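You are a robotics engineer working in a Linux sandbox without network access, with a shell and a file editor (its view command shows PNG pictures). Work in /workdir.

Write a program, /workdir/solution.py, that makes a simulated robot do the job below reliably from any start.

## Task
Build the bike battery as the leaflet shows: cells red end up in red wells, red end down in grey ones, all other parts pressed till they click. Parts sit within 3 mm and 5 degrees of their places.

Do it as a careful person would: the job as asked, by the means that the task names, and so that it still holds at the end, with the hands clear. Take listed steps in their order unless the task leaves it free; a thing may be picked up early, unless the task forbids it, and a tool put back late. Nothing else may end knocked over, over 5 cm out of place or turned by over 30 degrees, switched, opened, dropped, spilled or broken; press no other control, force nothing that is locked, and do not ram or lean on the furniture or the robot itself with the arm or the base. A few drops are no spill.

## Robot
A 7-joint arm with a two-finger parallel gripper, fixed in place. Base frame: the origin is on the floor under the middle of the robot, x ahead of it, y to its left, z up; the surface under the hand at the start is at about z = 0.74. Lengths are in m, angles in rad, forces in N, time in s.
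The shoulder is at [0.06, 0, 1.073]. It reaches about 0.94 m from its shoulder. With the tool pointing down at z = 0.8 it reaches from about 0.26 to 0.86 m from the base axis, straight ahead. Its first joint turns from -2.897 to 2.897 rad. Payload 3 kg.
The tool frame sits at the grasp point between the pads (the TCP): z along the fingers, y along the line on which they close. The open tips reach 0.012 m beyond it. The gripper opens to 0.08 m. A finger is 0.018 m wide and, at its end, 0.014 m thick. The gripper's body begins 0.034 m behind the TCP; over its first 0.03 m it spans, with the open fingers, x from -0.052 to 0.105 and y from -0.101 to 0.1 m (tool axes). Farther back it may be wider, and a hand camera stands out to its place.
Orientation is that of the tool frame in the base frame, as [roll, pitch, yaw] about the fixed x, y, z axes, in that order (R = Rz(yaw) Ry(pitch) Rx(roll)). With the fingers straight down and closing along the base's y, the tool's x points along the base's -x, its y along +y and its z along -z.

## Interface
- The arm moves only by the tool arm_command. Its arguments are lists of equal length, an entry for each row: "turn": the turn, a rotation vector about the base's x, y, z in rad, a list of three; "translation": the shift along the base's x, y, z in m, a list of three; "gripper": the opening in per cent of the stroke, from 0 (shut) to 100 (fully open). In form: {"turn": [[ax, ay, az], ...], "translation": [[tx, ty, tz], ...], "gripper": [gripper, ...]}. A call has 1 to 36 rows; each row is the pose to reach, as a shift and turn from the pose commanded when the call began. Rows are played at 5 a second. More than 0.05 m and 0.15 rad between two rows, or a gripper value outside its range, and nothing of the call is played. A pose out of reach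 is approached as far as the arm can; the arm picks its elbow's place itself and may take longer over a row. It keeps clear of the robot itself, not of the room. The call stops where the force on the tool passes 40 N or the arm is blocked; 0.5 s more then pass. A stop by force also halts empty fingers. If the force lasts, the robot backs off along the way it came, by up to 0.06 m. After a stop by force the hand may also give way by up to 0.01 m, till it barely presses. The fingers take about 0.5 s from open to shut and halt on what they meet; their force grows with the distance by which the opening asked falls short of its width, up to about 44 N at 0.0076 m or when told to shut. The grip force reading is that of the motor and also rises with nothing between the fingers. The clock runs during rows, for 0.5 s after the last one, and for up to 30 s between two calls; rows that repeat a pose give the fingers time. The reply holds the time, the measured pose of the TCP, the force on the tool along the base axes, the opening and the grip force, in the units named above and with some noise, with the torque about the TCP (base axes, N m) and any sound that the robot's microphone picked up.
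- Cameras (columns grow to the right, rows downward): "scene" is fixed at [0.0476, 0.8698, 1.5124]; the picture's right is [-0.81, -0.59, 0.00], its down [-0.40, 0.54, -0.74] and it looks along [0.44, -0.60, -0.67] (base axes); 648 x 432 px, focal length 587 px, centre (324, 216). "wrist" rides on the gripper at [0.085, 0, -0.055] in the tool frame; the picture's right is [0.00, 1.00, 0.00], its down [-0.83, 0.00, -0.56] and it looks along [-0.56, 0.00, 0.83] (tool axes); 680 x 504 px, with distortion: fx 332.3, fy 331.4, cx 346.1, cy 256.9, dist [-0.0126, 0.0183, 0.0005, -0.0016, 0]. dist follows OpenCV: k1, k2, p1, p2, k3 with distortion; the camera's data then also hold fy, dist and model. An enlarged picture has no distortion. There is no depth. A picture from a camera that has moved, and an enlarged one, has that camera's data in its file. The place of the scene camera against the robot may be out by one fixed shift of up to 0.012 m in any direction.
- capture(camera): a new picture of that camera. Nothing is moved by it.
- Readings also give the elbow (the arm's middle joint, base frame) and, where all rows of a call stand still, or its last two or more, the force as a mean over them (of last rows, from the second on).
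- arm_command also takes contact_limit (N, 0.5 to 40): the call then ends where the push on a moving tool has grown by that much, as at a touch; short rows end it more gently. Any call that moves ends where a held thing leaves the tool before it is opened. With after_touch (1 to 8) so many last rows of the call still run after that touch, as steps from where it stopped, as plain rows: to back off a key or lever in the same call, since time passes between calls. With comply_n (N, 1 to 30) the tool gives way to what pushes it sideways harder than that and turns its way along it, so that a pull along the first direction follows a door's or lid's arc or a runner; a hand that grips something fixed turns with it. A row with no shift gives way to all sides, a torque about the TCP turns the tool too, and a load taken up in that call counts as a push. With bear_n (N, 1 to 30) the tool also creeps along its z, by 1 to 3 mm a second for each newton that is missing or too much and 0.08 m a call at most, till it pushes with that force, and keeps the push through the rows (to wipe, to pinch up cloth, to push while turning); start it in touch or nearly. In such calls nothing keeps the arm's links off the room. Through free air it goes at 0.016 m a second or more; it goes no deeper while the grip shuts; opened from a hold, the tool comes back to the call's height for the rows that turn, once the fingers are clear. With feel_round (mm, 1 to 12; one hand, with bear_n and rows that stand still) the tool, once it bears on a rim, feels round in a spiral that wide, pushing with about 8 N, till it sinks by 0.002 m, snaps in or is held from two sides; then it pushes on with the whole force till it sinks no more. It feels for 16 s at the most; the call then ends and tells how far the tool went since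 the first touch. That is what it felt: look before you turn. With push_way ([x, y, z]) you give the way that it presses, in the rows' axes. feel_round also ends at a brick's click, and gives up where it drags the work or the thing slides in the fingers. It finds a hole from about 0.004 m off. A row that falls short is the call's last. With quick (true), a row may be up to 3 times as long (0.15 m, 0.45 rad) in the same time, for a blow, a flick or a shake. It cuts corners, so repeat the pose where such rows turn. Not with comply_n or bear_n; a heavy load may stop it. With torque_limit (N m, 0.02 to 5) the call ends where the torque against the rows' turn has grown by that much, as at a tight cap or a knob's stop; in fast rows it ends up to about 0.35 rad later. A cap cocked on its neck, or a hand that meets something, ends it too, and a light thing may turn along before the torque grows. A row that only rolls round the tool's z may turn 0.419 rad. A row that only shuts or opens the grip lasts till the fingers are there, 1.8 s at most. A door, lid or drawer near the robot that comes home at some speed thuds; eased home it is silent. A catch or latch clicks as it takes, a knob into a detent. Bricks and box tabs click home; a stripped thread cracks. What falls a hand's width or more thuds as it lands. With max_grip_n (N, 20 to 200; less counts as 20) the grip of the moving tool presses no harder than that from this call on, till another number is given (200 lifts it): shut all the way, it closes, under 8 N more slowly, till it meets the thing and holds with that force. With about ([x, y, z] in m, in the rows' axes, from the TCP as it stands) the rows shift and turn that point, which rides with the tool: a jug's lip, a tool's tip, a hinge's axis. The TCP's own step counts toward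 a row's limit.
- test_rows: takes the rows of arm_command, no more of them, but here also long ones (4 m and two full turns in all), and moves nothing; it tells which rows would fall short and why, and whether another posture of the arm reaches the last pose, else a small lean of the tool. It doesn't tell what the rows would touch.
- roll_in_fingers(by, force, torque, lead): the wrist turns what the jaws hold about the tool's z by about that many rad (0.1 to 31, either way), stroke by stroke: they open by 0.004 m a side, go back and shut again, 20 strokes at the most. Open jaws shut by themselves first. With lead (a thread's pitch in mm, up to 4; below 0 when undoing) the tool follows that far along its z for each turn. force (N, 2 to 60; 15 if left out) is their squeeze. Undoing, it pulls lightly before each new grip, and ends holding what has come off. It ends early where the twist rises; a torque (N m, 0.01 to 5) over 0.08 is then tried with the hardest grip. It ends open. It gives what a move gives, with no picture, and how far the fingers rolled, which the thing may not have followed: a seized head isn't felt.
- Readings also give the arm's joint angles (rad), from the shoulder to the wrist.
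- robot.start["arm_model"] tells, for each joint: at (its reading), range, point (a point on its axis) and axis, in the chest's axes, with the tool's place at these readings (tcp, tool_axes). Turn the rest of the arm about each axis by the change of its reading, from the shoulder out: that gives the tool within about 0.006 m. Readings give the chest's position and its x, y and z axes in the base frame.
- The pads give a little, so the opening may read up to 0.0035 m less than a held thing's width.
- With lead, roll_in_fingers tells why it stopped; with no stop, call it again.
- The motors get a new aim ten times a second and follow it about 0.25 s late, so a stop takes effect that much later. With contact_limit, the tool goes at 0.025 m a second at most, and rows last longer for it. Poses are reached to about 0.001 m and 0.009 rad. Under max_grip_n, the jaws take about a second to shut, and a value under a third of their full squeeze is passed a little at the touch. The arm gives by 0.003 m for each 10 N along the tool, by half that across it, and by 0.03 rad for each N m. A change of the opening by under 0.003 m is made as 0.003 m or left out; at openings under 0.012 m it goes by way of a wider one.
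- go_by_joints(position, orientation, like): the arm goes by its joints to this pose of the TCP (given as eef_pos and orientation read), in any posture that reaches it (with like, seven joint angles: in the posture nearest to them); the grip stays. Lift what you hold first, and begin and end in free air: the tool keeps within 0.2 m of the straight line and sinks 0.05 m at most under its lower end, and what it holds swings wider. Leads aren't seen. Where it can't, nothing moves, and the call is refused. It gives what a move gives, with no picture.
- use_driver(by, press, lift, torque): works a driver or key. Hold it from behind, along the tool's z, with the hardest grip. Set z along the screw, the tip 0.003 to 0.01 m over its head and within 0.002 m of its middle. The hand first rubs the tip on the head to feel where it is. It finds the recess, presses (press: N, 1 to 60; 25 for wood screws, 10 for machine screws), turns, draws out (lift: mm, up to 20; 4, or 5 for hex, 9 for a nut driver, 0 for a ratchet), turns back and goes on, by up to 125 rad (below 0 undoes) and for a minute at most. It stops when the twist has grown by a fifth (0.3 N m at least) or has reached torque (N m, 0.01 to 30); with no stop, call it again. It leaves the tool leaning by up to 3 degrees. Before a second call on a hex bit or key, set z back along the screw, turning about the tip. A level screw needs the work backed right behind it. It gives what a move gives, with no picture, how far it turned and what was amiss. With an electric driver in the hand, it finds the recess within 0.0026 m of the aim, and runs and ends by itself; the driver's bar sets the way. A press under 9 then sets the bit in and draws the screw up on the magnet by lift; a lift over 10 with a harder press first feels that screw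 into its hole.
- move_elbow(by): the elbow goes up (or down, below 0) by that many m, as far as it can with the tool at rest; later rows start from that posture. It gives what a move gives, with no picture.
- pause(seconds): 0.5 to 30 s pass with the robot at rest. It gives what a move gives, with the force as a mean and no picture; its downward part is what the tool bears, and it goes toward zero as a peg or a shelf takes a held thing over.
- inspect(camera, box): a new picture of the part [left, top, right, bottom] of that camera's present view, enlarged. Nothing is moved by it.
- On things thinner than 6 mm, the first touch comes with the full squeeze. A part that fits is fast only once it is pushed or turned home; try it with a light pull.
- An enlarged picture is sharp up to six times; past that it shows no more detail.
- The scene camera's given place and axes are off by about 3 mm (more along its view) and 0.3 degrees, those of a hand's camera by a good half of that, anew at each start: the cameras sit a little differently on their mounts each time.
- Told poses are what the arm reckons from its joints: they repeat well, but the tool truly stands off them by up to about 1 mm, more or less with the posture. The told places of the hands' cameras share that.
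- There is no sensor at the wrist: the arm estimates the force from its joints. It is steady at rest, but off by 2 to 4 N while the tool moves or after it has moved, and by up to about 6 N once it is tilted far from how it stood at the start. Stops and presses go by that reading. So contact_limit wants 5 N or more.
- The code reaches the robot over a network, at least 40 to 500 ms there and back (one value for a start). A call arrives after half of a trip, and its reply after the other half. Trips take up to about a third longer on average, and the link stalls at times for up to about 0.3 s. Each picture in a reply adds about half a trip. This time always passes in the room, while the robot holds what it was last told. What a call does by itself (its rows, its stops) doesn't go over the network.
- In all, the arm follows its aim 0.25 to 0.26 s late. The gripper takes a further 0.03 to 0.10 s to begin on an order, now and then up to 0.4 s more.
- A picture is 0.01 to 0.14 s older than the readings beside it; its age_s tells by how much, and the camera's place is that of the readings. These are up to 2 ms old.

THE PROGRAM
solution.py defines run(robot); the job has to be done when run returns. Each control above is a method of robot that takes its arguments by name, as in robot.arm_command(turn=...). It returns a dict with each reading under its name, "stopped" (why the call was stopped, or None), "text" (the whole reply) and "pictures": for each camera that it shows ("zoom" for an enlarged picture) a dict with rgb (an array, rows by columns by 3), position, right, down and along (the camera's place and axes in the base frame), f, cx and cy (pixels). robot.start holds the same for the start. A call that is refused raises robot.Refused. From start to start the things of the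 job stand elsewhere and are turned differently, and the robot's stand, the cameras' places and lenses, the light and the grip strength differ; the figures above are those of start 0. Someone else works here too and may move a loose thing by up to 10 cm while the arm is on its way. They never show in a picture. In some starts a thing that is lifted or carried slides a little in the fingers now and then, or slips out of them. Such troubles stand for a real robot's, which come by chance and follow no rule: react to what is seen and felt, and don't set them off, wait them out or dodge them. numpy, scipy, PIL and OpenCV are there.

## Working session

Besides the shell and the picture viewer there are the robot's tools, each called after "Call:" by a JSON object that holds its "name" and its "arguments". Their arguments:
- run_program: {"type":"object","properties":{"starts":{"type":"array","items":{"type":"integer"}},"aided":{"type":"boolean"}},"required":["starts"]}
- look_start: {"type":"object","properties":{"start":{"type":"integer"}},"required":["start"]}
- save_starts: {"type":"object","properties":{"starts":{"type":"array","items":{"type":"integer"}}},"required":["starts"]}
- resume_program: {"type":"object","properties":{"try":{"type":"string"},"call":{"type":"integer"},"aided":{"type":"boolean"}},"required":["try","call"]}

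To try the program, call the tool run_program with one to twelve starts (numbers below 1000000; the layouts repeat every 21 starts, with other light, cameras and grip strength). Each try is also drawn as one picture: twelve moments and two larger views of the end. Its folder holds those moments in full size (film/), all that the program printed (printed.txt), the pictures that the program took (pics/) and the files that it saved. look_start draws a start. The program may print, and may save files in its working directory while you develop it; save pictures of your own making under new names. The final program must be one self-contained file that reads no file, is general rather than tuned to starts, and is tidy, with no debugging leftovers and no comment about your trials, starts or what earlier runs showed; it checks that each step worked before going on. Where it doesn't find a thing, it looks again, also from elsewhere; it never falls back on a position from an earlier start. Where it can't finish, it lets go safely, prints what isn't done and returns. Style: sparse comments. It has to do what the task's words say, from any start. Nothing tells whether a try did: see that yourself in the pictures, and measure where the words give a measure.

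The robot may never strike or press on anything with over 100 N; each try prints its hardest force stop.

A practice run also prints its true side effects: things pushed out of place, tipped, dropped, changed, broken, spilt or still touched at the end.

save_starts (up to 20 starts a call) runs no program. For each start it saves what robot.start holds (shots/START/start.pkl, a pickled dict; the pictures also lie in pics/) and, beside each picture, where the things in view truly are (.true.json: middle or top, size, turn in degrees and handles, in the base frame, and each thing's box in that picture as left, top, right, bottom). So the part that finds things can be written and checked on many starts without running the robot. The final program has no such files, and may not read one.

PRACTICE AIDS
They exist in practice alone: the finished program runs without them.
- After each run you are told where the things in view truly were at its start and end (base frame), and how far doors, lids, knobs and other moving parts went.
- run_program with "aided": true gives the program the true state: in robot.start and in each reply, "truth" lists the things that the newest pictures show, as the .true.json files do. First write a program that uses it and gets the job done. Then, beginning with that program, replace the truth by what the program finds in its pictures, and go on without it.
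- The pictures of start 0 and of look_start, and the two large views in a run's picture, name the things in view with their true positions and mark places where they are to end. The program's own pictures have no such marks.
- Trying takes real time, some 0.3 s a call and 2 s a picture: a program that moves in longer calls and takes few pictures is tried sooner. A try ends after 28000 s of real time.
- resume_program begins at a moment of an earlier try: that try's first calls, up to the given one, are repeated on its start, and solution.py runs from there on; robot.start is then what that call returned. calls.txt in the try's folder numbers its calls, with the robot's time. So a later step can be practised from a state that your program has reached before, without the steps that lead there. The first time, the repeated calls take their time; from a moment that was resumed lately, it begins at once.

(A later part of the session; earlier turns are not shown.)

View /workdir/v/a.png

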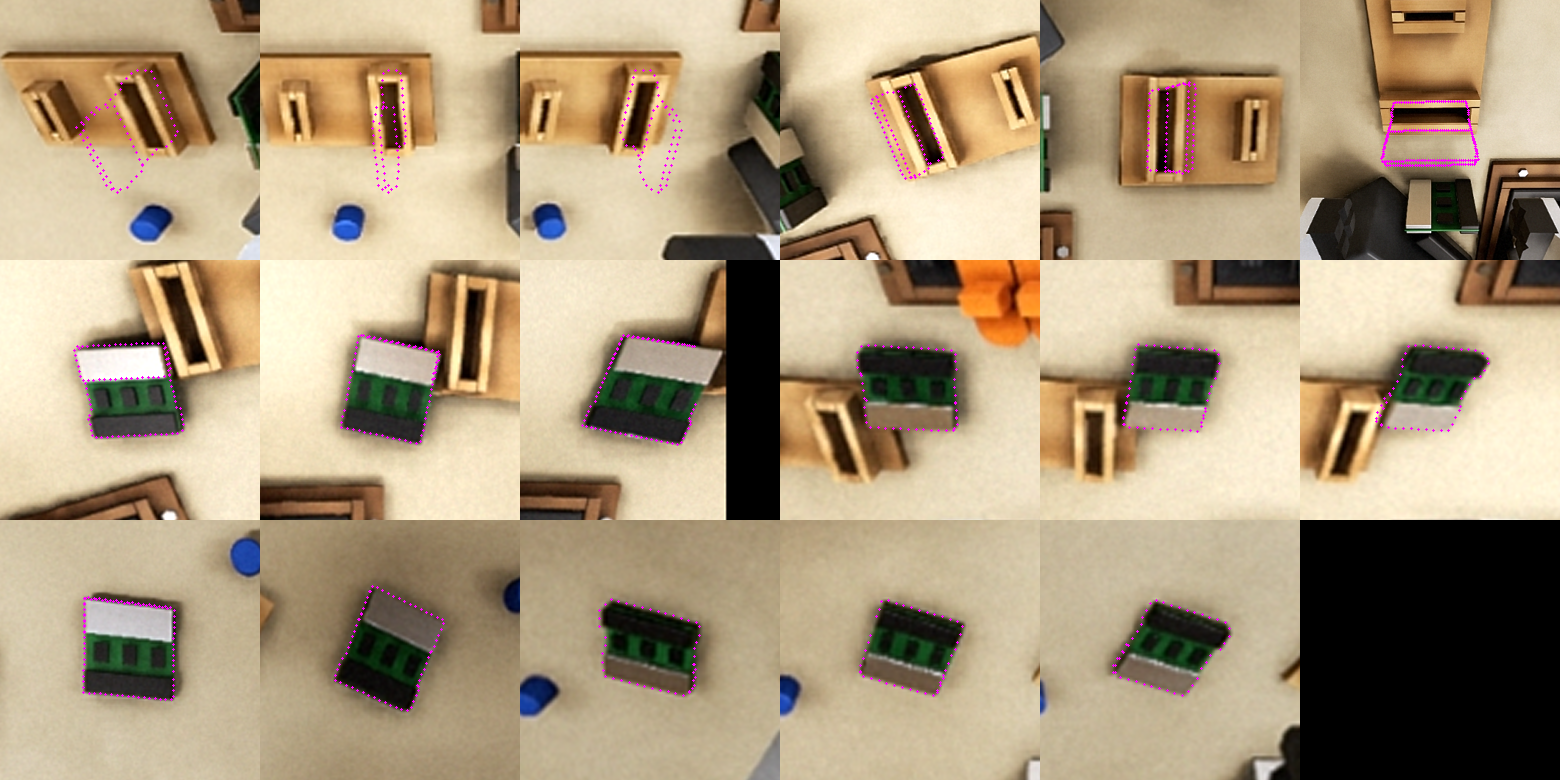

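```bash
cd /workdir && wc -l src/*.py dev/*.py && cat build.sh && cat src/01_base.py src/02_vision.py
```

```text
    80 src/01_base.py
   316 src/02_vision.py
   188 src/03_body.py
   134 src/04_things.py
   124 src/05_arm.py
   122 src/06_world.py
   264 src/07_find.py
   278 src/08_plan.py
   511 src/09_job.py
    13 dev/c0.py
    10 dev/c1.py
     9 dev/cmp.py
    87 dev/common.py
    16 dev/d1.py
    18 dev/d2.py
    24 dev/d3.py
     3 dev/ed.py
    31 dev/end.py
    14 dev/g1.py
     8 dev/g2.py
    31 dev/g3.py
    20 dev/g4.py
    16 dev/g5.py
    23 dev/g6.py
    25 dev/g7.py
    74 dev/geo.py
    18 dev/hand.py
    21 dev/k0.py
    13 dev/k1.py
    55 dev/lib0.py
    20 dev/map.py
     5 dev/off.py
    56 dev/old_find.py
    39 dev/p1.py
    19 dev/p2.py
    17 dev/p3.py
    18 dev/p4.py
    13 dev/p5.py
    11 dev/q1.py
    12 dev/q2.py
    16 dev/q3.py
    17 dev/r1.py
    15 dev/r2.py
    30 dev/rec.py
    11 dev/resurvey.py
     5 dev/s1.py
    19 dev/s2.py
     8 dev/s3.py
    13 dev/s4.py
    15 dev/s5.py
    13 dev/show.py
    13 dev/tile.py
    27 dev/tune.py
    18 dev/w1.py
    12 dev/x1.py
    22 dev/x2.py
    14 dev/x3.py
    38 dev/x4.py
    36 dev/x5.py
    26 dev/x_cal.py
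    66 dev/x_dbg.py
    36 dev/x_survey.py
  3226 total
#!/bin/sh
cd /workdir && cat src/0*.py "$@" > solution.py && python -m py_compile solution.py
"""Builds the spare bike battery: cells, bridges, control board, fuse, socket cap and cover."""
import copy
import itertools

import cv2
import numpy as np
from scipy import ndimage
from scipy.spatial import ConvexHull
from scipy.spatial.transform import Rotation

MM = 0.001
DEG = np.pi / 180
X, Y, Z = np.eye(3)


class Trouble(Exception):
    """A step did not work out."""


# ---------------------------------------------------------------- poses

def unit(v):
    return v / np.linalg.norm(v)


def pose(R=None, p=(0, 0, 0)):
    T = np.eye(4)
    if R is not None:
        T[:3, :3] = R
    T[:3, 3] = p
    return T


def shift(*p):
    return pose(None, p[0] if len(p) == 1 else p)


def turn(vector):
    return pose(cv2.Rodrigues(np.asarray(vector, float))[0])


def turn_of(T):
    return Rotation.from_matrix(T[:3, :3]).as_rotvec()


def inv(T):
    return pose(T[:3, :3].T, -T[:3, :3].T @ T[:3, 3])


def apply(T, points):
    return points @ T[:3, :3].T + T[:3, 3]


def frame(y, z, p=(0, 0, 0)):
    z = unit(np.asarray(z, float))
    y = unit(y - z * (y @ z))
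    return pose(np.stack([np.cross(y, z), y, z], 1), p)


def heading(angle):
    return np.array([np.cos(angle), np.sin(angle), 0.0])


def apart(A, B):
    return np.linalg.norm(A[:3, 3] - B[:3, 3]), np.linalg.norm(turn_of(inv(A) @ B))


def nudged(T, x):
    """T shifted by x[:3] and turned about its own origin by x[3:], both in the outer axes."""
    return pose(turn(x[3:])[:3, :3] @ T[:3, :3], T[:3, 3] + x[:3])


def between(A, B, k):
    return nudged(A, k * np.r_[B[:3, 3] - A[:3, 3], turn_of(B @ inv(A))])


def ramp(v, low, high):
    return np.clip((v - low) / (high - low), 0, 1)


# ---------------------------------------------------------------- pictures

PLAIN = ("any", "metal", "steel")


def colour_score(rgb, name):
    """How well colours (float, 0..1) match a named colour, from 0 to 1."""
    hsv = cv2.cvtColor(np.ascontiguousarray(rgb, np.float32).reshape(-1, 1, 3), cv2.COLOR_RGB2HSV)
    h, s, v = np.moveaxis(hsv.reshape(rgb.shape), -1, 0)

    def tint(a, b, c, d, pale, full):
        hue = (h - a) % 360 + a
        return ramp(hue, a, b) * ramp(hue, d, c) * ramp(s, pale, full) * ramp(v * s, 0.035, 0.08)

    if name == "red":
        return tint(-28, -16, 10, 16, 0.28, 0.5)
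    if name == "teal":
        return tint(108, 128, 185, 200, 0.14, 0.3)
    if name == "orange":
        return np.maximum(tint(10, 16, 39, 45, 0.6, 0.75) * ramp(v, 0.2, 0.35), tint(10, 16, 32, 38, 0.42, 0.52) * ramp(v, 0.82, 0.9))
    if name == "yellow":
        return np.maximum(tint(42, 48, 66, 74, 0.35, 0.55), tint(34, 39, 66, 74, 0.75, 0.88) * ramp(v, 0.85, 0.7))
    if name == "blue":
        return tint(195, 205, 238, 250, 0.3, 0.45)
    if name == "green":
        return tint(75, 92, 146, 156, 0.25, 0.42)
    if name == "board":
        return np.maximum(tint(75, 92, 146, 156, 0.25, 0.42), ramp(v, 0.3, 0.18))
    if name == "steel":
        return ramp(v, 0.26, 0.38) * ramp(s, 0.45, 0.35)
    if name == "wood":
        return tint(20, 26, 40, 45, 0.33, 0.44) * ramp(s, 0.8, 0.7)
    if name == "table":
        beige = ramp(h, 15, 28) * ramp(h, 75, 62) * ramp(s, 0.04, 0.08) * ramp(v, 0.4, 0.55)
        return np.maximum(beige, ramp(v, 0.88, 0.96)) * ramp(s, 0.42, 0.32)
    if name == "paper":
        return 1 - ramp(h, 15, 28) * ramp(h, 75, 62) * ramp(s, 0.075, 0.125) * ramp(v, 0.3, 0.45)
    if name == "dark":
        return ramp(v * s, 0.17, 0.11) * ramp(v, 0.72, 0.55) * (1 - ramp(s, 0.2, 0.3) * ramp(v, 0.16, 0.28))
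    if name in ("white", "label"):
        return ramp(s, 0.125, 0.075) * ramp(v, 0.5, 0.65)
    return np.ones_like(v)


def balance(rgb):
    """Gains that take the colour cast out of a picture, judged by the beige table."""
    h, s, v = cv2.cvtColor(rgb / np.float32(255), cv2.COLOR_RGB2HSV).reshape(-1, 3).T
    table = (h > 25) & (h < 70) & (s > 0.07) & (s < 0.48) & (v > np.median(v) * 0.9)
    if table.mean() < 0.05:
        return np.ones(3)
    gains = np.array([1.064, 1, 0.862]) / np.median(rgb.reshape(-1, 3)[table], 0)
    return gains / gains.min()


class View:
    """A picture, freed of distortion, with its camera: `given` is that camera's pose as it came, `T` as corrected."""

    def __init__(self, picture, gains=np.ones(3)):
        rgb = picture["rgb"]
        self.size = np.array(rgb.shape[1::-1])
        self.f = np.array([picture["f"], picture.get("fy", picture["f"])])
        self.c = np.array([picture["cx"], picture["cy"]]) - 0.5
        self.K = np.array([[self.f[0], 0, self.c[0]], [0, self.f[1], self.c[1]], [0, 0, 1]])
        self.border = 0
        if np.any(picture.get("dist", 0)):
            maps = cv2.initUndistortRectifyMap(self.K, np.array(picture["dist"]), None, self.K, rgb.shape[1::-1], cv2.CV_32FC1)
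            rgb = cv2.remap(rgb, *maps, cv2.INTER_CUBIC, borderMode=cv2.BORDER_REPLICATE)
            self.border = 12
        self.rgb = np.minimum(rgb * np.float32(gains / 255), 1)
        self.T = self.given = frame(np.array(picture["down"]), picture["along"], picture["position"])
        self.hidden = []
        self.scores = {}

    def project(self, points, T=None):
        T = self.T if T is None else T
        P = (points - T[:3, 3]) @ T[:3, :3]
        return P[..., :2] / np.maximum(P[..., 2:], 1e-3) * self.f + self.c

    def depth(self, points):
        return (points - self.T[:3, 3]) @ self.T[:3, 2]

    def on_level(self, pixels, z):
        rays = np.c_[(np.asarray(pixels) - self.c) / self.f, np.ones(len(pixels))] @ self.T[:3, :3].T
        return self.T[:3, 3] + rays * ((z - self.T[2, 3]) / np.minimum(rays[:, 2], -1e-3))[:, None]

    def inside(self, pixels, border=0):
        return np.all((pixels >= self.border + border) & (pixels <= self.size - 1 - self.border - border), -1)

    def at(self, pixels):
        u, v = np.clip(pixels.round(), 0, self.size - 1).astype(int).T
        return self.rgb[v, u]

    def strips(self, pixels, normals, offsets):
        along = np.c_[-normals[:, 1], normals[:, 0]]
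        grids = [((pixels + side * along)[:, None] + offsets[:, None] * normals[:, None]).astype(np.float32) for side in (-1, 0, 1)]
        return sum(cv2.remap(self.rgb, g[..., 0], g[..., 1], cv2.INTER_LINEAR, borderMode=cv2.BORDER_REPLICATE) for g in grids) / 3

    def mask(self, clouds):
        """The pixels that convex bodies, given by their corners, take up."""
        mask = np.zeros(self.size[::-1], np.uint8)
        for points in clouds:
            depth = self.depth(points) - 0.01
            front, behind = np.flatnonzero(depth > 0), np.flatnonzero(depth <= 0)
            i, j = np.repeat(front, len(behind)), np.tile(behind, len(front))
            cut = points[i] + (points[j] - points[i]) * (depth[i] / (depth[i] - depth[j]))[:, None]
            if len(front):
                cv2.fillConvexPoly(mask, cv2.convexHull(self.project(np.vstack([points[front], cut])).astype(np.int32)), 1)
        return mask

    def silhouette(self, shapes):
        return self.mask(apply(T, solid.points) for solids, T in shapes for solid in solids)

    def free(self, others=()):
        """The pixels that neither the fingers nor the other things take up; what lies in front of those stays free."""
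        mask = np.pad(np.ones(self.size[::-1] - 2 * self.border, np.uint8), self.border)
        mask = cv2.erode(mask & (1 - self.silhouette(self.hidden)), np.ones((9, 9), np.uint8))
        for solids, T in others:
            own = np.any([self.score(colour) > 100 for colour in {s.colour for s in solids} - set(PLAIN)], 0).astype(np.uint8)
            mask &= 1 - (self.silhouette([(solids, T)]) & cv2.morphologyEx(own, cv2.MORPH_CLOSE, np.ones((7, 7), np.uint8)))
        return mask

    def score(self, name):
        if name not in self.scores:
            self.scores[name] = (255 * colour_score(self.rgb, name)).astype(np.uint8)
        return self.scores[name]


class Solid:
    """A convex piece of a thing, in the thing's own axes."""

    def __init__(self, points, colour=None):
        self.points = np.asarray(points, float)
        self.colour = colour
        self.planes = np.unique(ConvexHull(self.points).equations.round(7), axis=0)
        self.middle = self.points.mean(0)
        self.radius = np.linalg.norm(self.points - self.middle, axis=1).max()

    def depth(self, points):
        return -(points @ self.planes[:, :3].T + self.planes[:, 3]).max(-1)

    def cuts(self, eye, points, grow):
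        """Where the lines from the eye (0) through the points (1) enter the piece; inf if they miss it."""
        rays = points - eye
        entry = np.full(len(points), np.inf)
        to = self.middle - eye
        near = to @ to - (rays @ to) ** 2 / (rays * rays).sum(1) < (self.radius + 2 * abs(grow)) ** 2
        if near.any():
            gap = self.planes[:, :3] @ eye + self.planes[:, 3] - grow
            slope = rays[near] @ self.planes[:, :3].T
            t = -gap / np.where(np.abs(slope) < 1e-12, 1e-12, slope)
            first = np.where(slope < 0, t, -np.inf).max(1)
            last = np.where(slope >= 0, t, np.inf).min(1)
            entry[near] = np.where((first < last) & (last > 0), first, np.inf)
        return entry


def block(size, at=(0, 0, 0), colour=None, rounded=0.0):
    corners = np.array(list(itertools.product((-1, 1), repeat=3)))
    ball = np.array([unit(np.array(v, float)) for v in itertools.product((0, 1, 2), repeat=3) if max(v) == 2])
    inner = np.array(size) / 2 - rounded
    points = corners[:, None] * (inner + rounded * ball) if rounded else corners * inner
    return Solid((points.reshape(-1, 3) + at) * MM, colour)


def drum(profile, centres=((0, 0),), colour=None):
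    """Rings of (diameter, height) round one or more upright axes."""
    a = np.arange(40) * np.pi / 20
    rings = [np.c_[x + d / 2 * np.cos(a), y + d / 2 * np.sin(a), z + 0 * a] for d, z in profile for x, y in centres]
    return Solid(np.vstack(rings) * MM, colour)


def outline(view, solids, T, others, spacing):
    """Visible points on the outlines of the coloured pieces: places in the thing's axes, image normals, pieces."""
    eye = apply(inv(T), view.T[:3, 3])
    found = []
    for k, solid in enumerate(solids):
        world = apply(T, solid.points)
        if solid.colour is None or view.depth(world).min() < 0.02:
            continue
        pixels = view.project(world)
        ring = cv2.convexHull(pixels.astype(np.float32), returnPoints=False)[:, 0]
        a, b = ring, np.roll(ring, -1)
        side = pixels[b] - pixels[a]
        length = np.linalg.norm(side, axis=1) + 1e-9
        ends = np.cumsum(length)
        at = np.arange(spacing / 2, ends[-1], max(spacing, ends[-1] / 400))
        i = np.searchsorted(ends, at)
        t = (1 - (ends[i] - at) / length[i])[:, None]
        points = solid.points[a[i]] * (1 - t) + solid.points[b[i]] * t
        normals = np.c_[side[i, 1], -side[i, 0]] / length[i, None]
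        normals *= np.sign((normals * (pixels[a[i]] - pixels.mean(0))).sum(1))[:, None]
        keep = view.inside(view.project(apply(T, points)), 4)
        for j, other in enumerate(solids):
            if j != k and keep.any():
                same = other.colour == solid.colour != "rim"
                keep &= other.cuts(eye, points, 0.3 * MM if same else -0.3 * MM) > (1e6 if same else 0.999)
        found.append((points[keep], normals[keep], np.full(keep.sum(), k)))
    if not found:
        return np.zeros((0, 3)), np.zeros((0, 2)), np.zeros(0, int)
    points, normals, piece = (np.concatenate(f) for f in zip(*found))
    keep = ~covered(view, apply(T, points), others)
    return points[keep], normals[keep], piece[keep]


def covered(view, points, others=()):
    """Which points lie behind the fingers or behind other things, given as (pieces, pose)."""
    hidden = np.zeros(len(points), bool)
    for solids, T in itertools.chain(view.hidden, others):
        back = inv(T)
        eye, local = apply(back, view.T[:3, 3]), apply(back, points)
        for solid in solids:
            hidden |= solid.cuts(eye, local, 0.6 * MM) < 0.995
    return hidden


def find_edges(view, pixels, normals, colours, reach):
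    """Looks along the normals for the step out of each piece's colour. Gives offsets in pixels and weights."""
    step = max(0.5, reach / 24)
    n = int(np.ceil(reach / step))
    pad = int(np.ceil(2.5 / step)) + 1
    t = np.arange(-n - pad, n + pad + 1) * step
    strips = view.strips(pixels, normals, t)
    match = np.zeros(strips.shape[:2])
    for name in set(colours):
        match[colours == name] = colour_score(strips[colours == name], name)
    slope = ndimage.gaussian_filter1d(strips, max(1, 0.8 / step), axis=1, order=1, mode="nearest") / step
    strength = np.linalg.norm(slope, axis=2)
    inner, outer = match[:, :-2 * pad], match[:, 2 * pad:]
    middle = strength[:, pad:-pad]
    peak = (middle >= strength[:, pad - 1:-pad - 1]) & (middle >= strength[:, pad + 1:len(t) - pad + 1])
    change = np.where(np.isin(colours, PLAIN + ("label",))[:, None], 1, np.maximum(inner - outer, 0))
    paler = ramp(strips[:, 2 * pad:].mean(2) - strips[:, :-2 * pad].mean(2), 0.02, 0.08)
    change = np.maximum(change, 0.6 * paler * (colours == "dark")[:, None])
    merit = peak * change * middle / (middle + 0.03 / max(1, step))
    return summit(strength, merit, t, pad, reach, 0.1, 0.45)


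def find_ridges(view, pixels, normals, reach, width):
    """Looks along the normals for a thin bright line. Gives offsets in pixels and weights."""
    step = max(0.5, width / 4)
    n, pad = int(np.ceil(reach / step)), int(np.ceil(1.2 * width / step)) + 1
    t = np.arange(-n - pad, n + pad + 1) * step
    light = ndimage.gaussian_filter1d(view.strips(pixels, normals, t).mean(2), 0.3 * width / step, axis=1, mode="nearest")
    middle = light[:, pad:-pad]
    merit = (middle - np.maximum(light[:, :-2 * pad], light[:, 2 * pad:])) / (middle + 0.1)
    peak = (middle >= light[:, pad - 1:-pad - 1]) & (middle >= light[:, pad + 1:len(t) - pad + 1])
    return summit(light, np.maximum(merit, 0) * peak, t, pad, reach, 0.04, 0.2)


def summit(strength, merit, t, pad, reach, low, high):
    best = (merit * np.exp(-0.7 * (t[pad:-pad] / reach) ** 2)).argmax(1)
    rows = np.arange(len(best))
    a, b, c = (strength[rows, best + pad + k] for k in (-1, 0, 1))
    offset = t[best + pad] + (t[1] - t[0]) * np.clip(0.5 * (a - c) / np.minimum(a - 2 * b + c, -1e-9), -1, 1)
    return offset, ramp(merit[rows, best], low, high)


def measure(view, solids, T, others, reach):
    """Edge points of a thing in one view: places, normals, measured positions along them, weights, m per pixel."""
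    scale = max(view.depth(T[:3, 3]), 0.03) / view.f[0]
    points, normals, piece = outline(view, solids, T, others, max(2.5, 0.5 * MM / scale))
    if not len(points):
        return None
    pixels = view.project(apply(T, points))
    colours = np.array([s.colour or "" for s in solids])[piece]
    offset, weight = find_edges(view, pixels, normals, colours, max(reach / scale, 2))
    rims = colours == "rim"
    if rims.any():
        offset[rims], weight[rims] = find_ridges(view, pixels[rims], normals[rims], max(reach / scale, 2), max(1.1 * MM / scale, 1.5))
    return points, normals, (pixels * normals).sum(1) + offset, weight, scale


def solve(misses, weights, slack, start, width):
    """Robust least squares over x; slack is the spread expected of each entry of start + x."""
    x = np.zeros(len(slack))
    r0 = misses(x)
    free = np.flatnonzero(slack)
    J = np.stack([(misses(np.eye(len(x))[k] * 1e-5) - r0) / 1e-5 for k in free], 1)
    prior = (width / slack[free]) ** 2
    for k in (3, 2, 1.4, 1, 1, 1):
        w = weights / (1 + ((r0 + J @ x[free]) / (k * width)) ** 2) ** 2
        x[free] = -np.linalg.solve((J.T * w) @ J + np.diag(prior), (J.T * w) @ r0 + prior * start[free])
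    return x, r0 + J @ x[free]


def fit(views, solids, T, slack, reaches, others=(), hand=None):
    """Moves T till the thing's outline lies on the edges seen. Also gives the share of it that does.

    A thing in the hand moves in the hand's axes, and its edges that run across the picture count most.
    """
    total = np.zeros(6)
    share = 0.0
    axes = shift(T[:3, 3]) if hand is None else hand
    local = inv(axes) @ T

    def moved(x):
        return axes @ shift(total[:3] + x[:3]) @ turn(total[3:] + x[3:]) @ local

    for reach in reaches:
        seen = [(v, m) for v in views for m in [measure(v, solids, T, others, reach)] if m]
        if not seen or sum(m[3].sum() for _, m in seen) < 6:
            return T, 0.0

        def misses(x):
            return np.concatenate([((v.project(apply(moved(x), m[0])) * m[1]).sum(1) - m[2]) * m[4] for v, m in seen])

        weights = np.concatenate([m[3] for _, m in seen])
        pixel = np.concatenate([np.full(len(m[3]), m[4]) for _, m in seen])
        x, left = solve(misses, weights * min(1, 25 * len(seen) / weights.sum()), np.asarray(slack, float), total,
                        max(reach / 4, 0.6 * pixel.mean()))
        T, total = moved(x), total + x
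        counts = None if hand is None else np.concatenate([0.1 + m[1][:, 1] ** 2 for _, m in seen])
        share = np.average((weights > 0.2) & (np.abs(left) < 0.4 * MM + 1.2 * pixel), weights=counts)
    return T, share
```

```bash
cd /workdir && cat src/03_body.py src/04_things.py
```

```text
# ---------------------------------------------------------------- the robot's body

class Boxes:
    """Turned boxes, each with the margin that it wants round it."""

    def __init__(self, middle, axes, half, margin):
        self.middle, self.axes, self.half, self.margin = middle, axes, half, margin

    @staticmethod
    def spanning(*spans, margin=0.0):
        """From (x0, x1, y0, y1, z0, z1) in mm."""
        s = np.array(spans, float).reshape(-1, 3, 2) * MM
        return Boxes(s.mean(2), np.tile(np.eye(3), (len(s), 1, 1)), np.abs(s[..., 1] - s[..., 0]) / 2,
                     np.full(len(s), margin * MM))

    @staticmethod
    def join(many):
        many = list(many) or [Boxes.spanning()]
        return Boxes(*(np.concatenate([getattr(b, k) for b in many]) for k in ("middle", "axes", "half", "margin")))

    def some(self, which):
        return Boxes(self.middle[which], self.axes[which], self.half[which], self.margin[which])

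    def at(self, poses):
        T = np.reshape(poses, (-1, 4, 4))
        middle = np.einsum("nij,kj->nki", T[:, :3, :3], self.middle) + T[:, None, :3, 3]
        return Boxes(middle.reshape(-1, 3), (T[:, None, :3, :3] @ self.axes).reshape(-1, 3, 3),
                     np.tile(self.half, (len(T), 1)), np.tile(self.margin, len(T)))

    def corners(self):
        signs = np.array(list(itertools.product((-1, 1), repeat=3)))
        return self.middle[:, None] + (signs * self.half[:, None]) @ self.axes.swapaxes(1, 2)

    def lowest(self):
        return self.middle[:, 2] - (np.abs(self.axes[:, 2]) * self.half).sum(1)

    def highest(self):
        return self.middle[:, 2] + (np.abs(self.axes[:, 2]) * self.half).sum(1)

    def distance(self, points):
        local = np.einsum("nkj,kji->nki", points[:, None] - self.middle, self.axes)
        return np.linalg.norm(np.maximum(np.abs(local) - self.half, 0), axis=2)

    def gaps(self, other, enough=0.04):
        """For each box, a lower bound of its distance from the other boxes, less the margins."""
        result = np.full(len(self.middle), enough)
        margins = self.margin[:, None] + other.margin
        bound = other.distance(self.middle) - np.linalg.norm(self.half, axis=1)[:, None] - margins
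        i, j = np.nonzero(bound < enough)
        if len(i):
            a, b = self.axes[i].swapaxes(1, 2), other.axes[j].swapaxes(1, 2)
            ways = np.concatenate([a, b, np.cross(a[:, :, None], b[:, None]).reshape(-1, 9, 3)], 1)
            length = np.linalg.norm(ways, axis=2)
            gap = (np.abs(ways @ (self.middle[i] - other.middle[j])[..., None])
                   - np.abs(ways @ self.axes[i]) @ self.half[i, :, None]
                   - np.abs(ways @ other.axes[j]) @ other.half[j, :, None])[..., 0]
            gap = np.where(length > 1e-3, gap / np.maximum(length, 1e-3), -1).max(1)
            np.minimum.at(result, i, gap - margins[i, j])
        return result


STROKE = 0.08
MOUNT = frame(np.array([-0.827, 0, -0.562]), [-0.562, 0, 0.827], [0.085, 0, -0.055])
PALM = Boxes.join([
    Boxes.spanning((-22, 22, -102, 102, -65, -35), (-32, 32, -102, 102, -105, -65), (-53, -20, -15, 15, -85, -46),
                   (30, 80, -6, 6, -102, -70), margin=3),
    Boxes.spanning((-14, 14, -15, 15, -28, 1), margin=3).at(MOUNT @ shift(0, 0, 0.002)),
    Boxes.spanning((-47, 47, -47, 47, -160, -100), (-36, 36, -105, 105, -160, -105), margin=5)])
WRIST = Boxes.spanning((-140, 20, -50, 50, -85, 55), (-50, 52, -50, 50, -30, 30), margin=8)
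FOREARM = Boxes.spanning((-55, 55, -60, 130, -200, 25), (-28, 28, -60, 130, 25, 55), (-60, 60, -60, 60, -420, -200), margin=10)


def finger_boxes(low, high=None):
    """The room that the fingers take at an opening, or between two openings."""
    a, b = low / 2 / MM, (low if high is None else high) / 2 / MM
    steps = ((7.5, 0, 15, -8, 12), (9.5, 0, 15, -8, 9.5), (10.5, 3, 21, -16, -8), (12, 8, 27, -36, -16))
    return Boxes.spanning(*[(-x, x, s * (a + y0), s * (b + y1), z0, z1) for s in (-1, 1) for x, y0, y1, z0, z1 in steps],
                          margin=0.5)


def finger_solids(opening):
    w = opening / 2 / MM
    tip = [(x, y, z) for x in (-10, 10) for y in (-1.5, 16) for z in (-9, 11.5)]
    shank = [(x, y, z) for x in (-12, 12) for y, z in ((6, -8), (16, -8), (28, -24), (28, -40), (10, -40), (10, -24))]
    return [Solid((np.array(p) + (0, w, 0)) * (1, s, 1) * MM) for s in (-1, 1) for p in (tip, shank)]


def spins(axis, angles):
    i, j = (axis + 1) % 3, (axis + 2) % 3
    R = np.zeros(np.shape(angles) + (3, 3))
    R[..., axis, axis] = 1
    R[..., i, i] = R[..., j, j] = np.cos(angles)
    R[..., j, i] = np.sin(angles)
    R[..., i, j] = -R[..., j, i]
    return R


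class Kinematics:
    """Forward and inverse kinematics of the arm, with its lengths taken from the robot's own model."""

    def __init__(self, start):
        model = start["arm_model"]
        self.low, self.high = np.array(model["range"]).T
        T, points = np.eye(4), []
        for at, point, axis in zip(model["at"], np.array(model["point"]), np.array(model["axis"])):
            points.append(apply(T, point))
            T = T @ shift(point) @ turn(-at * unit(axis)) @ shift(-point)
        flat = np.array([1, 0, 1])
        self.shoulder = points[0] + np.round(start["chest position"], 3)
        self.upper = (points[3] - points[1]) * flat
        self.fore = (points[5] - points[3]) * flat
        self.hand = (apply(T, np.array(model["tcp"])) - points[5]) * flat

    def frames(self, q):
        """Poses of the forearm, the wrist and the tool."""
        q = np.reshape(q, (-1, 7))
        R3 = spins(2, q[:, 0]) @ spins(1, q[:, 1]) @ spins(2, q[:, 2])
        R4 = R3 @ spins(1, q[:, 3])
        R5 = R4 @ spins(2, q[:, 4])
        R6 = R5 @ spins(1, q[:, 5])
        wrist = self.shoulder + R3 @ self.upper + R4 @ self.fore
        out = np.tile(np.eye(4), (3, len(q), 1, 1))
        out[:, :, :3, :3] = R5, R6, R6 @ spins(2, q[:, 6])
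        out[:, :, :3, 3] = wrist, wrist, wrist + R6 @ self.hand
        return out

    def postures(self, T, q7):
        """The postures for these angles of the last joint, each with the number of its angle."""
        R6 = T[..., :3, :3] @ spins(2, -q7)
        back = self.shoulder - T[..., :3, 3] + R6 @ self.hand
        a, b = np.linalg.norm(self.upper), np.linalg.norm(self.fore)
        bend = ((back * back).sum(1) - a * a - b * b) / (2 * a * b)
        straight = np.arctan2(*self.upper[[0, 2]]) - np.arctan2(*self.fore[[0, 2]])
        q4 = straight + np.arccos(np.clip(bend, -1, 1))
        v4 = -(spins(1, -q4) @ self.upper + self.fore)
        v6 = np.einsum("nji,nj->ni", R6, back)
        ratio = v4[:, 2] / np.hypot(v6[:, 0], v6[:, 2])
        ok = (np.abs(bend) < 0.992) & (np.abs(ratio) < 1)
        R6, q4, q7, v4, v6, ratio = (np.concatenate([v[ok]] * 2) for v in (R6, q4, q7, v4, v6, ratio))
        q6 = np.repeat([1, -1], ok.sum()) * np.arccos(ratio) - np.arctan2(v6[:, 0], v6[:, 2])
        v5 = np.einsum("nij,nj->ni", spins(1, q6), v6)
        q5 = np.arctan2(v4[:, 1], v4[:, 0]) - np.arctan2(v5[:, 1], v5[:, 0])
        R3 = R6 @ spins(1, -q6) @ spins(2, -q5) @ spins(1, -q4)
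        q = np.concatenate([np.stack([np.arctan2(s * R3[:, 1, 2], s * R3[:, 0, 2]), s * np.arccos(R3[:, 2, 2].clip(-1, 1)),
                                      np.arctan2(s * R3[:, 2, 1], -s * R3[:, 2, 0]), q4, q5, q6, q7], 1) for s in (1, -1)])
        centre = (self.low + self.high) / 2
        q = (q - centre + np.pi) % (2 * np.pi) + centre - np.pi
        fits = np.all((q > self.low + 0.07) & (q < self.high - 0.07), 1) & (np.abs(q[:, 2]) < 1.5)
        return q[fits], np.tile(np.flatnonzero(ok), 4)[fits]

    def strain(self, q):
        """How awkward postures are: elbow swung aside, joints near their stops, arm stretched."""
        room = np.minimum(q - self.low, self.high - q)
        return (0.5 * q[..., 2] ** 2 + 0.05 * q[..., 4] ** 2 + (ramp(room, 0.4, 0.0) ** 2).sum(-1)
                + 1.5 * ramp(q[..., 3], 1.2, 0.5) ** 2)

    def solve(self, T, near=None):
        """The easiest posture for a pose, or the one nearest to a given posture. None if there is none."""
        def cost(q):
            return self.strain(q) if near is None else ((q - near) ** 2).sum(1) + 0.1 * self.strain(q)

        q = self.postures(T, np.arange(self.low[6], self.high[6], 0.04))[0]
        if not len(q):
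            return None
        q = np.vstack([q, self.postures(T, q[cost(q).argmin(), 6] + np.linspace(-0.04, 0.04, 21))[0]])
        return q[cost(q).argmin()]

    def follows(self, q, poses):
        """Through how many of the poses the arm gets from a posture without a jump."""
        for count, T in enumerate(poses):
            q, last = self.solve(T, q), q
            if q is None or np.abs(q - last).max() > 0.7:
                return count
        return len(poses)

    def solve_all(self, poses):
        """Roughly the easiest posture for each pose; nan where there is none."""
        angles = np.arange(self.low[6], self.high[6], 0.08)
        best = np.full((len(poses), 7), np.nan)
        for first in range(0, len(poses), 500):
            some = poses[first:first + 500]
            q, number = self.postures(np.repeat(some, len(angles), 0), np.tile(angles, len(some)))
            order = np.argsort(self.strain(q))
            found, place = np.unique(number[order] // len(angles), return_index=True)
            best[first + found] = q[order[place]]
        return best


# ---------------------------------------------------------------- the things (sizes in mm)

class Kind:
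    """A sort of thing: its shape, and the turns (in degrees) in which it can lie or lean, the stable ones first."""

    def __init__(self, name, solids, boxes, rests=((0, 0, 0),), round_=False, stable=1):
        self.name, self.solids, self.boxes, self.round = name, solids, boxes, round_
        self.points = np.vstack([s.points for s in solids])
        self.middle = (self.points.min(0) + self.points.max(0)) / 2
        self.radius = np.linalg.norm(self.points - self.middle, axis=1).max()
        self.grain = max(3 * MM, self.radius / 18)
        self.rests = [self.resting(turn(np.array(vector) * DEG)) for vector in rests]
        self.stable = self.rests[:stable]
        self.marks = {}
        chance = np.random.default_rng(0)
        for solid in solids:
            if solid.colour not in (None, "any"):
                points = solid.middle + 0.85 * (chance.uniform(solid.points.min(0), solid.points.max(0), (200, 3)) - solid.middle)
                points = points[solid.depth(points) > 0][:30]
                self.marks[solid.colour] = np.vstack([self.marks.get(solid.colour, points[:0]), points])
        self.colour = next(iter(self.marks))

    def showing(self, colour, eye):
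        """Which of a colour's marks an eye, given in the thing's axes, sees on that colour."""
        entries = np.array([solid.cuts(eye, self.marks[colour], 0) for solid in self.solids])
        return np.array([solid.colour == colour for solid in self.solids])[entries.argmin(0)]

    def resting(self, R, height=0.0):
        """The pose, turned by R, in which it lies at that height with its middle over the origin."""
        return shift(*-apply(R, self.middle)[:2], height - apply(R, self.points)[:, 2].min()) @ R


def cover_shell():
    points = block((71.9, 166.7, 100), (0, 0, 39.9), rounded=5.5).points
    points[:, 2] = np.maximum(points[:, 2], 0)
    return Solid(points, "dark")


# The case's axes: x across, y towards the charging socket, z up from the table.
BENCH = (-0.207, -0.687, 0), (0.52, 0.66, 0.11)
WELLS = [((2 * row - 1) * 19, (column - 2) * 26, (row + column) % 2 == 0) for column in range(5) for row in (1, 0)]
CASE = Kind("case",
            [drum([(24.06, 21), (24.06, 38)], [(x, y)], "red" if red else None) for x, y, red in WELLS]
            + [block((57, 17.5, 16), (0, -79, 20))],
            Boxes.spanning((-62, 62, -150, 126, 0, 4), (-50, 50, -138, 114, 0, 11), (-33, 33, -92, 68, 0, 19),
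                           (-31, 31, -64, 64, 0, 38), (-29, 29, -88, -70, 0, 28), (-17, 17, -121, -109, 0, 28),
                           (-7, 7, 84, 98, 0, 24)))
RIMS = [Solid(s.points) for s in CASE.solids] + [drum([(22.85, 37.95), (22.85, 38)], [(x, y)], "rim") for x, y, _ in WELLS]
LANDMARKS = RIMS[:10] + RIMS[11:] + [block((57.1, 17.1, 16.2), (0, -78.95, 20.1), "white"), block((124, 277.3, 3.6), (0, -11.45, 1.8), "any"),
                                    block((100, 252, 11), (0, -12, 5.5)), block((34, 12, 16), (0, -115, 20))]
CELL = Kind("cell",
            [drum([(15.8, -32.4), (18.1, -31.3), (18.1, 18.2)], colour="teal"),
             drum([(18.3, 18.2), (18.3, 30.7), (15.8, 31.9)], colour="red"),
             drum([(14.3, -32.5), (14.3, -32.2)], colour="any"), drum([(7.9, 31.7), (7.9, 32.5)], colour="any")],
            Boxes.spanning((-9, 9, -5.5, 5.5, -32.5, 32.5), (-5.5, 5.5, -9, 9, -32.5, 32.5)),
            [(0, a, 0) for a in (0, 90, 180, 27, 52, 70, 110, 128, 153)], True, 3)
BRIDGE = Kind("bridge",
              [drum([(24.4, 0), (24.4, 6.2)], [(0, y)], "orange") for y in (-19, 19)]
              + [drum([(24.4, 6.2), (24.4, 9.9), (23.6, 10.3)], [(0, -19), (0, 19)], "orange"),
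                 block((17.6, 11.9, 14), (0, 0, 16.05), "orange", 1.2)],
              Boxes.spanning((-12, 12, -26, 26, 0, 10), (-8, 8, -31, 31, 0, 10), (-9, 9, -6, 6, 10, 23.1)),
              [(0, 0, 0), (0, 104, 0), (180, 0, 0), (152, 0, 0), (0, 85, 0), (0, 135, 0), (0, 35, 0), (25, 0, 0), (55, 0, 0)], stable=2)
BOARD = Kind("control board",
             [block((1.5, 50, 42), (0, 0, 34.9), "board"), block((10, 50, 14), (0, 0, 7), "board")]
             + [block((4.25, 47.9, 18.9), (x, 0, 45.4), "steel", 0.4) for x in (-2.87, 2.87)],
             Boxes.spanning((-5, 5, -25, 25, 0, 56)), [(0, 0, 0), (0, 90, 0)], stable=2)
FUSE = Kind("fuse",
            [block((9, 29.2, 21), (0, 0, 10.5), "yellow", 1.2)] + [block((1, 8, 12.5), (0, y, -6.25), "metal") for y in (-8, 8)],
            Boxes.spanning((-4.5, 4.5, -14.6, 14.6, 0, 21), (-0.5, 0.5, -12, 12, -12.5, 0)),
            [(0, 90, 0), (90, 0, 0), (0, 180, 0), (0, 0, 0), (0, 55, 0), (0, 125, 0)])
CAP = Kind("socket cap", [drum([(19.9, 0), (19.9, 16.3), (17.5, 17.6)], colour="blue")],
           Boxes.spanning((-10, 10, -6, 6, 0, 17.6), (-6, 6, -10, 10, 0, 17.6)),
           [(0, 0, 0), (0, 90, 0)], True, 2)
COVER = Kind("cover",
             [cover_shell(), block((11.5, 70, 20), (0, 0, 96), "dark", 2)]
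             + [block((0.4, 109.9, 34), (x, 0, 47.4), "label") for x in (-36.1, 36.1)],
             Boxes.spanning((-36, 36, -83.5, 83.5, 0, 90), (-6, 6, -35, 35, 90, 106)),
             [(0, 0, 0), (0, 90, 0)], stable=2)
TRAY = Kind("tray", [block((84, 232, 24), (0, 0, 12), "white")], Boxes.spanning((-42, 42, -116, 116, 0, 24), margin=0.5))
STAND = Kind("board stand",
             [block((107, 70, 8), (0, 0, 4), "wood")]
             + [block(size, (x + s * dx, s * dy, 15)) for x in (-31.5, 31.5) for s in (-1, 1)
                for size, dx, dy in (((6, 64, 14), 9, 0), ((24, 6, 14), 0, 29))],
             Boxes.spanning((-53.5, 53.5, -35, 35, 0, 8), (19.5, 43.5, -32, 32, 8, 22), (-43.5, -19.5, -32, 32, 8, 22)))
LEAFLET = Kind("leaflet", [block((2, 420, 306), (1, 0, 153), "paper")], Boxes.spanning((0, 150, -210, 210, -60, 306), margin=6),
               [(0, 27.3, 0)])
FURNITURE = (LEAFLET, TRAY, STAND)
SOCKETS = {(CELL, TRAY): 4, (CELL, CASE): 13.5, (BOARD, STAND): 8, (FUSE, STAND): 8}


class Place:
    """Where a part belongs, with the heights over that where it hovers, enters its seat and is surely inside."""

    def __init__(self, name, kind, T, lift, entry, play):
        self.name, self.kind, self.T = name, kind, T
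        self.lift, self.entry, self.play = lift * MM, entry * MM, play * MM
        self.thing = None

    def fill(self, thing):
        thing.T, thing.placed, self.thing = self.T, True, thing


def places(case):
    """All places, in the leaflet's order."""
    def at(x, y, z, R=turn(Z * np.pi / 2)):
        return case @ shift(np.array([x, y, z]) * MM) @ R

    return [*(Place("a cell, red end up", CELL, at(x, y, 46), 70, 26, 12) for x, y, red in WELLS if red),
            *(Place("a cell, red end down", CELL, at(x, y, 46, turn(X * np.pi)), 70, 26, 12) for x, y, red in WELLS if not red),
            *(Place("a bridge", BRIDGE, at(0, y, 73.2), 25, 6, 3.3) for x, y, _ in WELLS if x > 0),
            Place("the control board", BOARD, at(0, -79, 14), 30, 14, 7),
            Place("the fuse", FUSE, at(0, -115, 28), 25, 12.5, 7.5),
            Place("the socket cap", CAP, at(0, 91, 13), 25, 11, 4.5),
            Place("the cover", COVER, at(0, -12, 13.6, np.eye(4)), 92, 80, 5.5)]


def facing(thing, place):
    """1 for a thing that stands the way up that a place wants, -1 if it is upside down, 0 if it lies."""
    return round(thing.T[2, 2] * place.T[2, 2])


class Thing:
    def __init__(self, kind, T):
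        self.kind, self.T = kind, T
        self.placed = False
        self.level = False

    def boxes(self):
        return self.kind.boxes.at(self.T)

    def middle(self):
        return apply(self.T, self.kind.middle)
```

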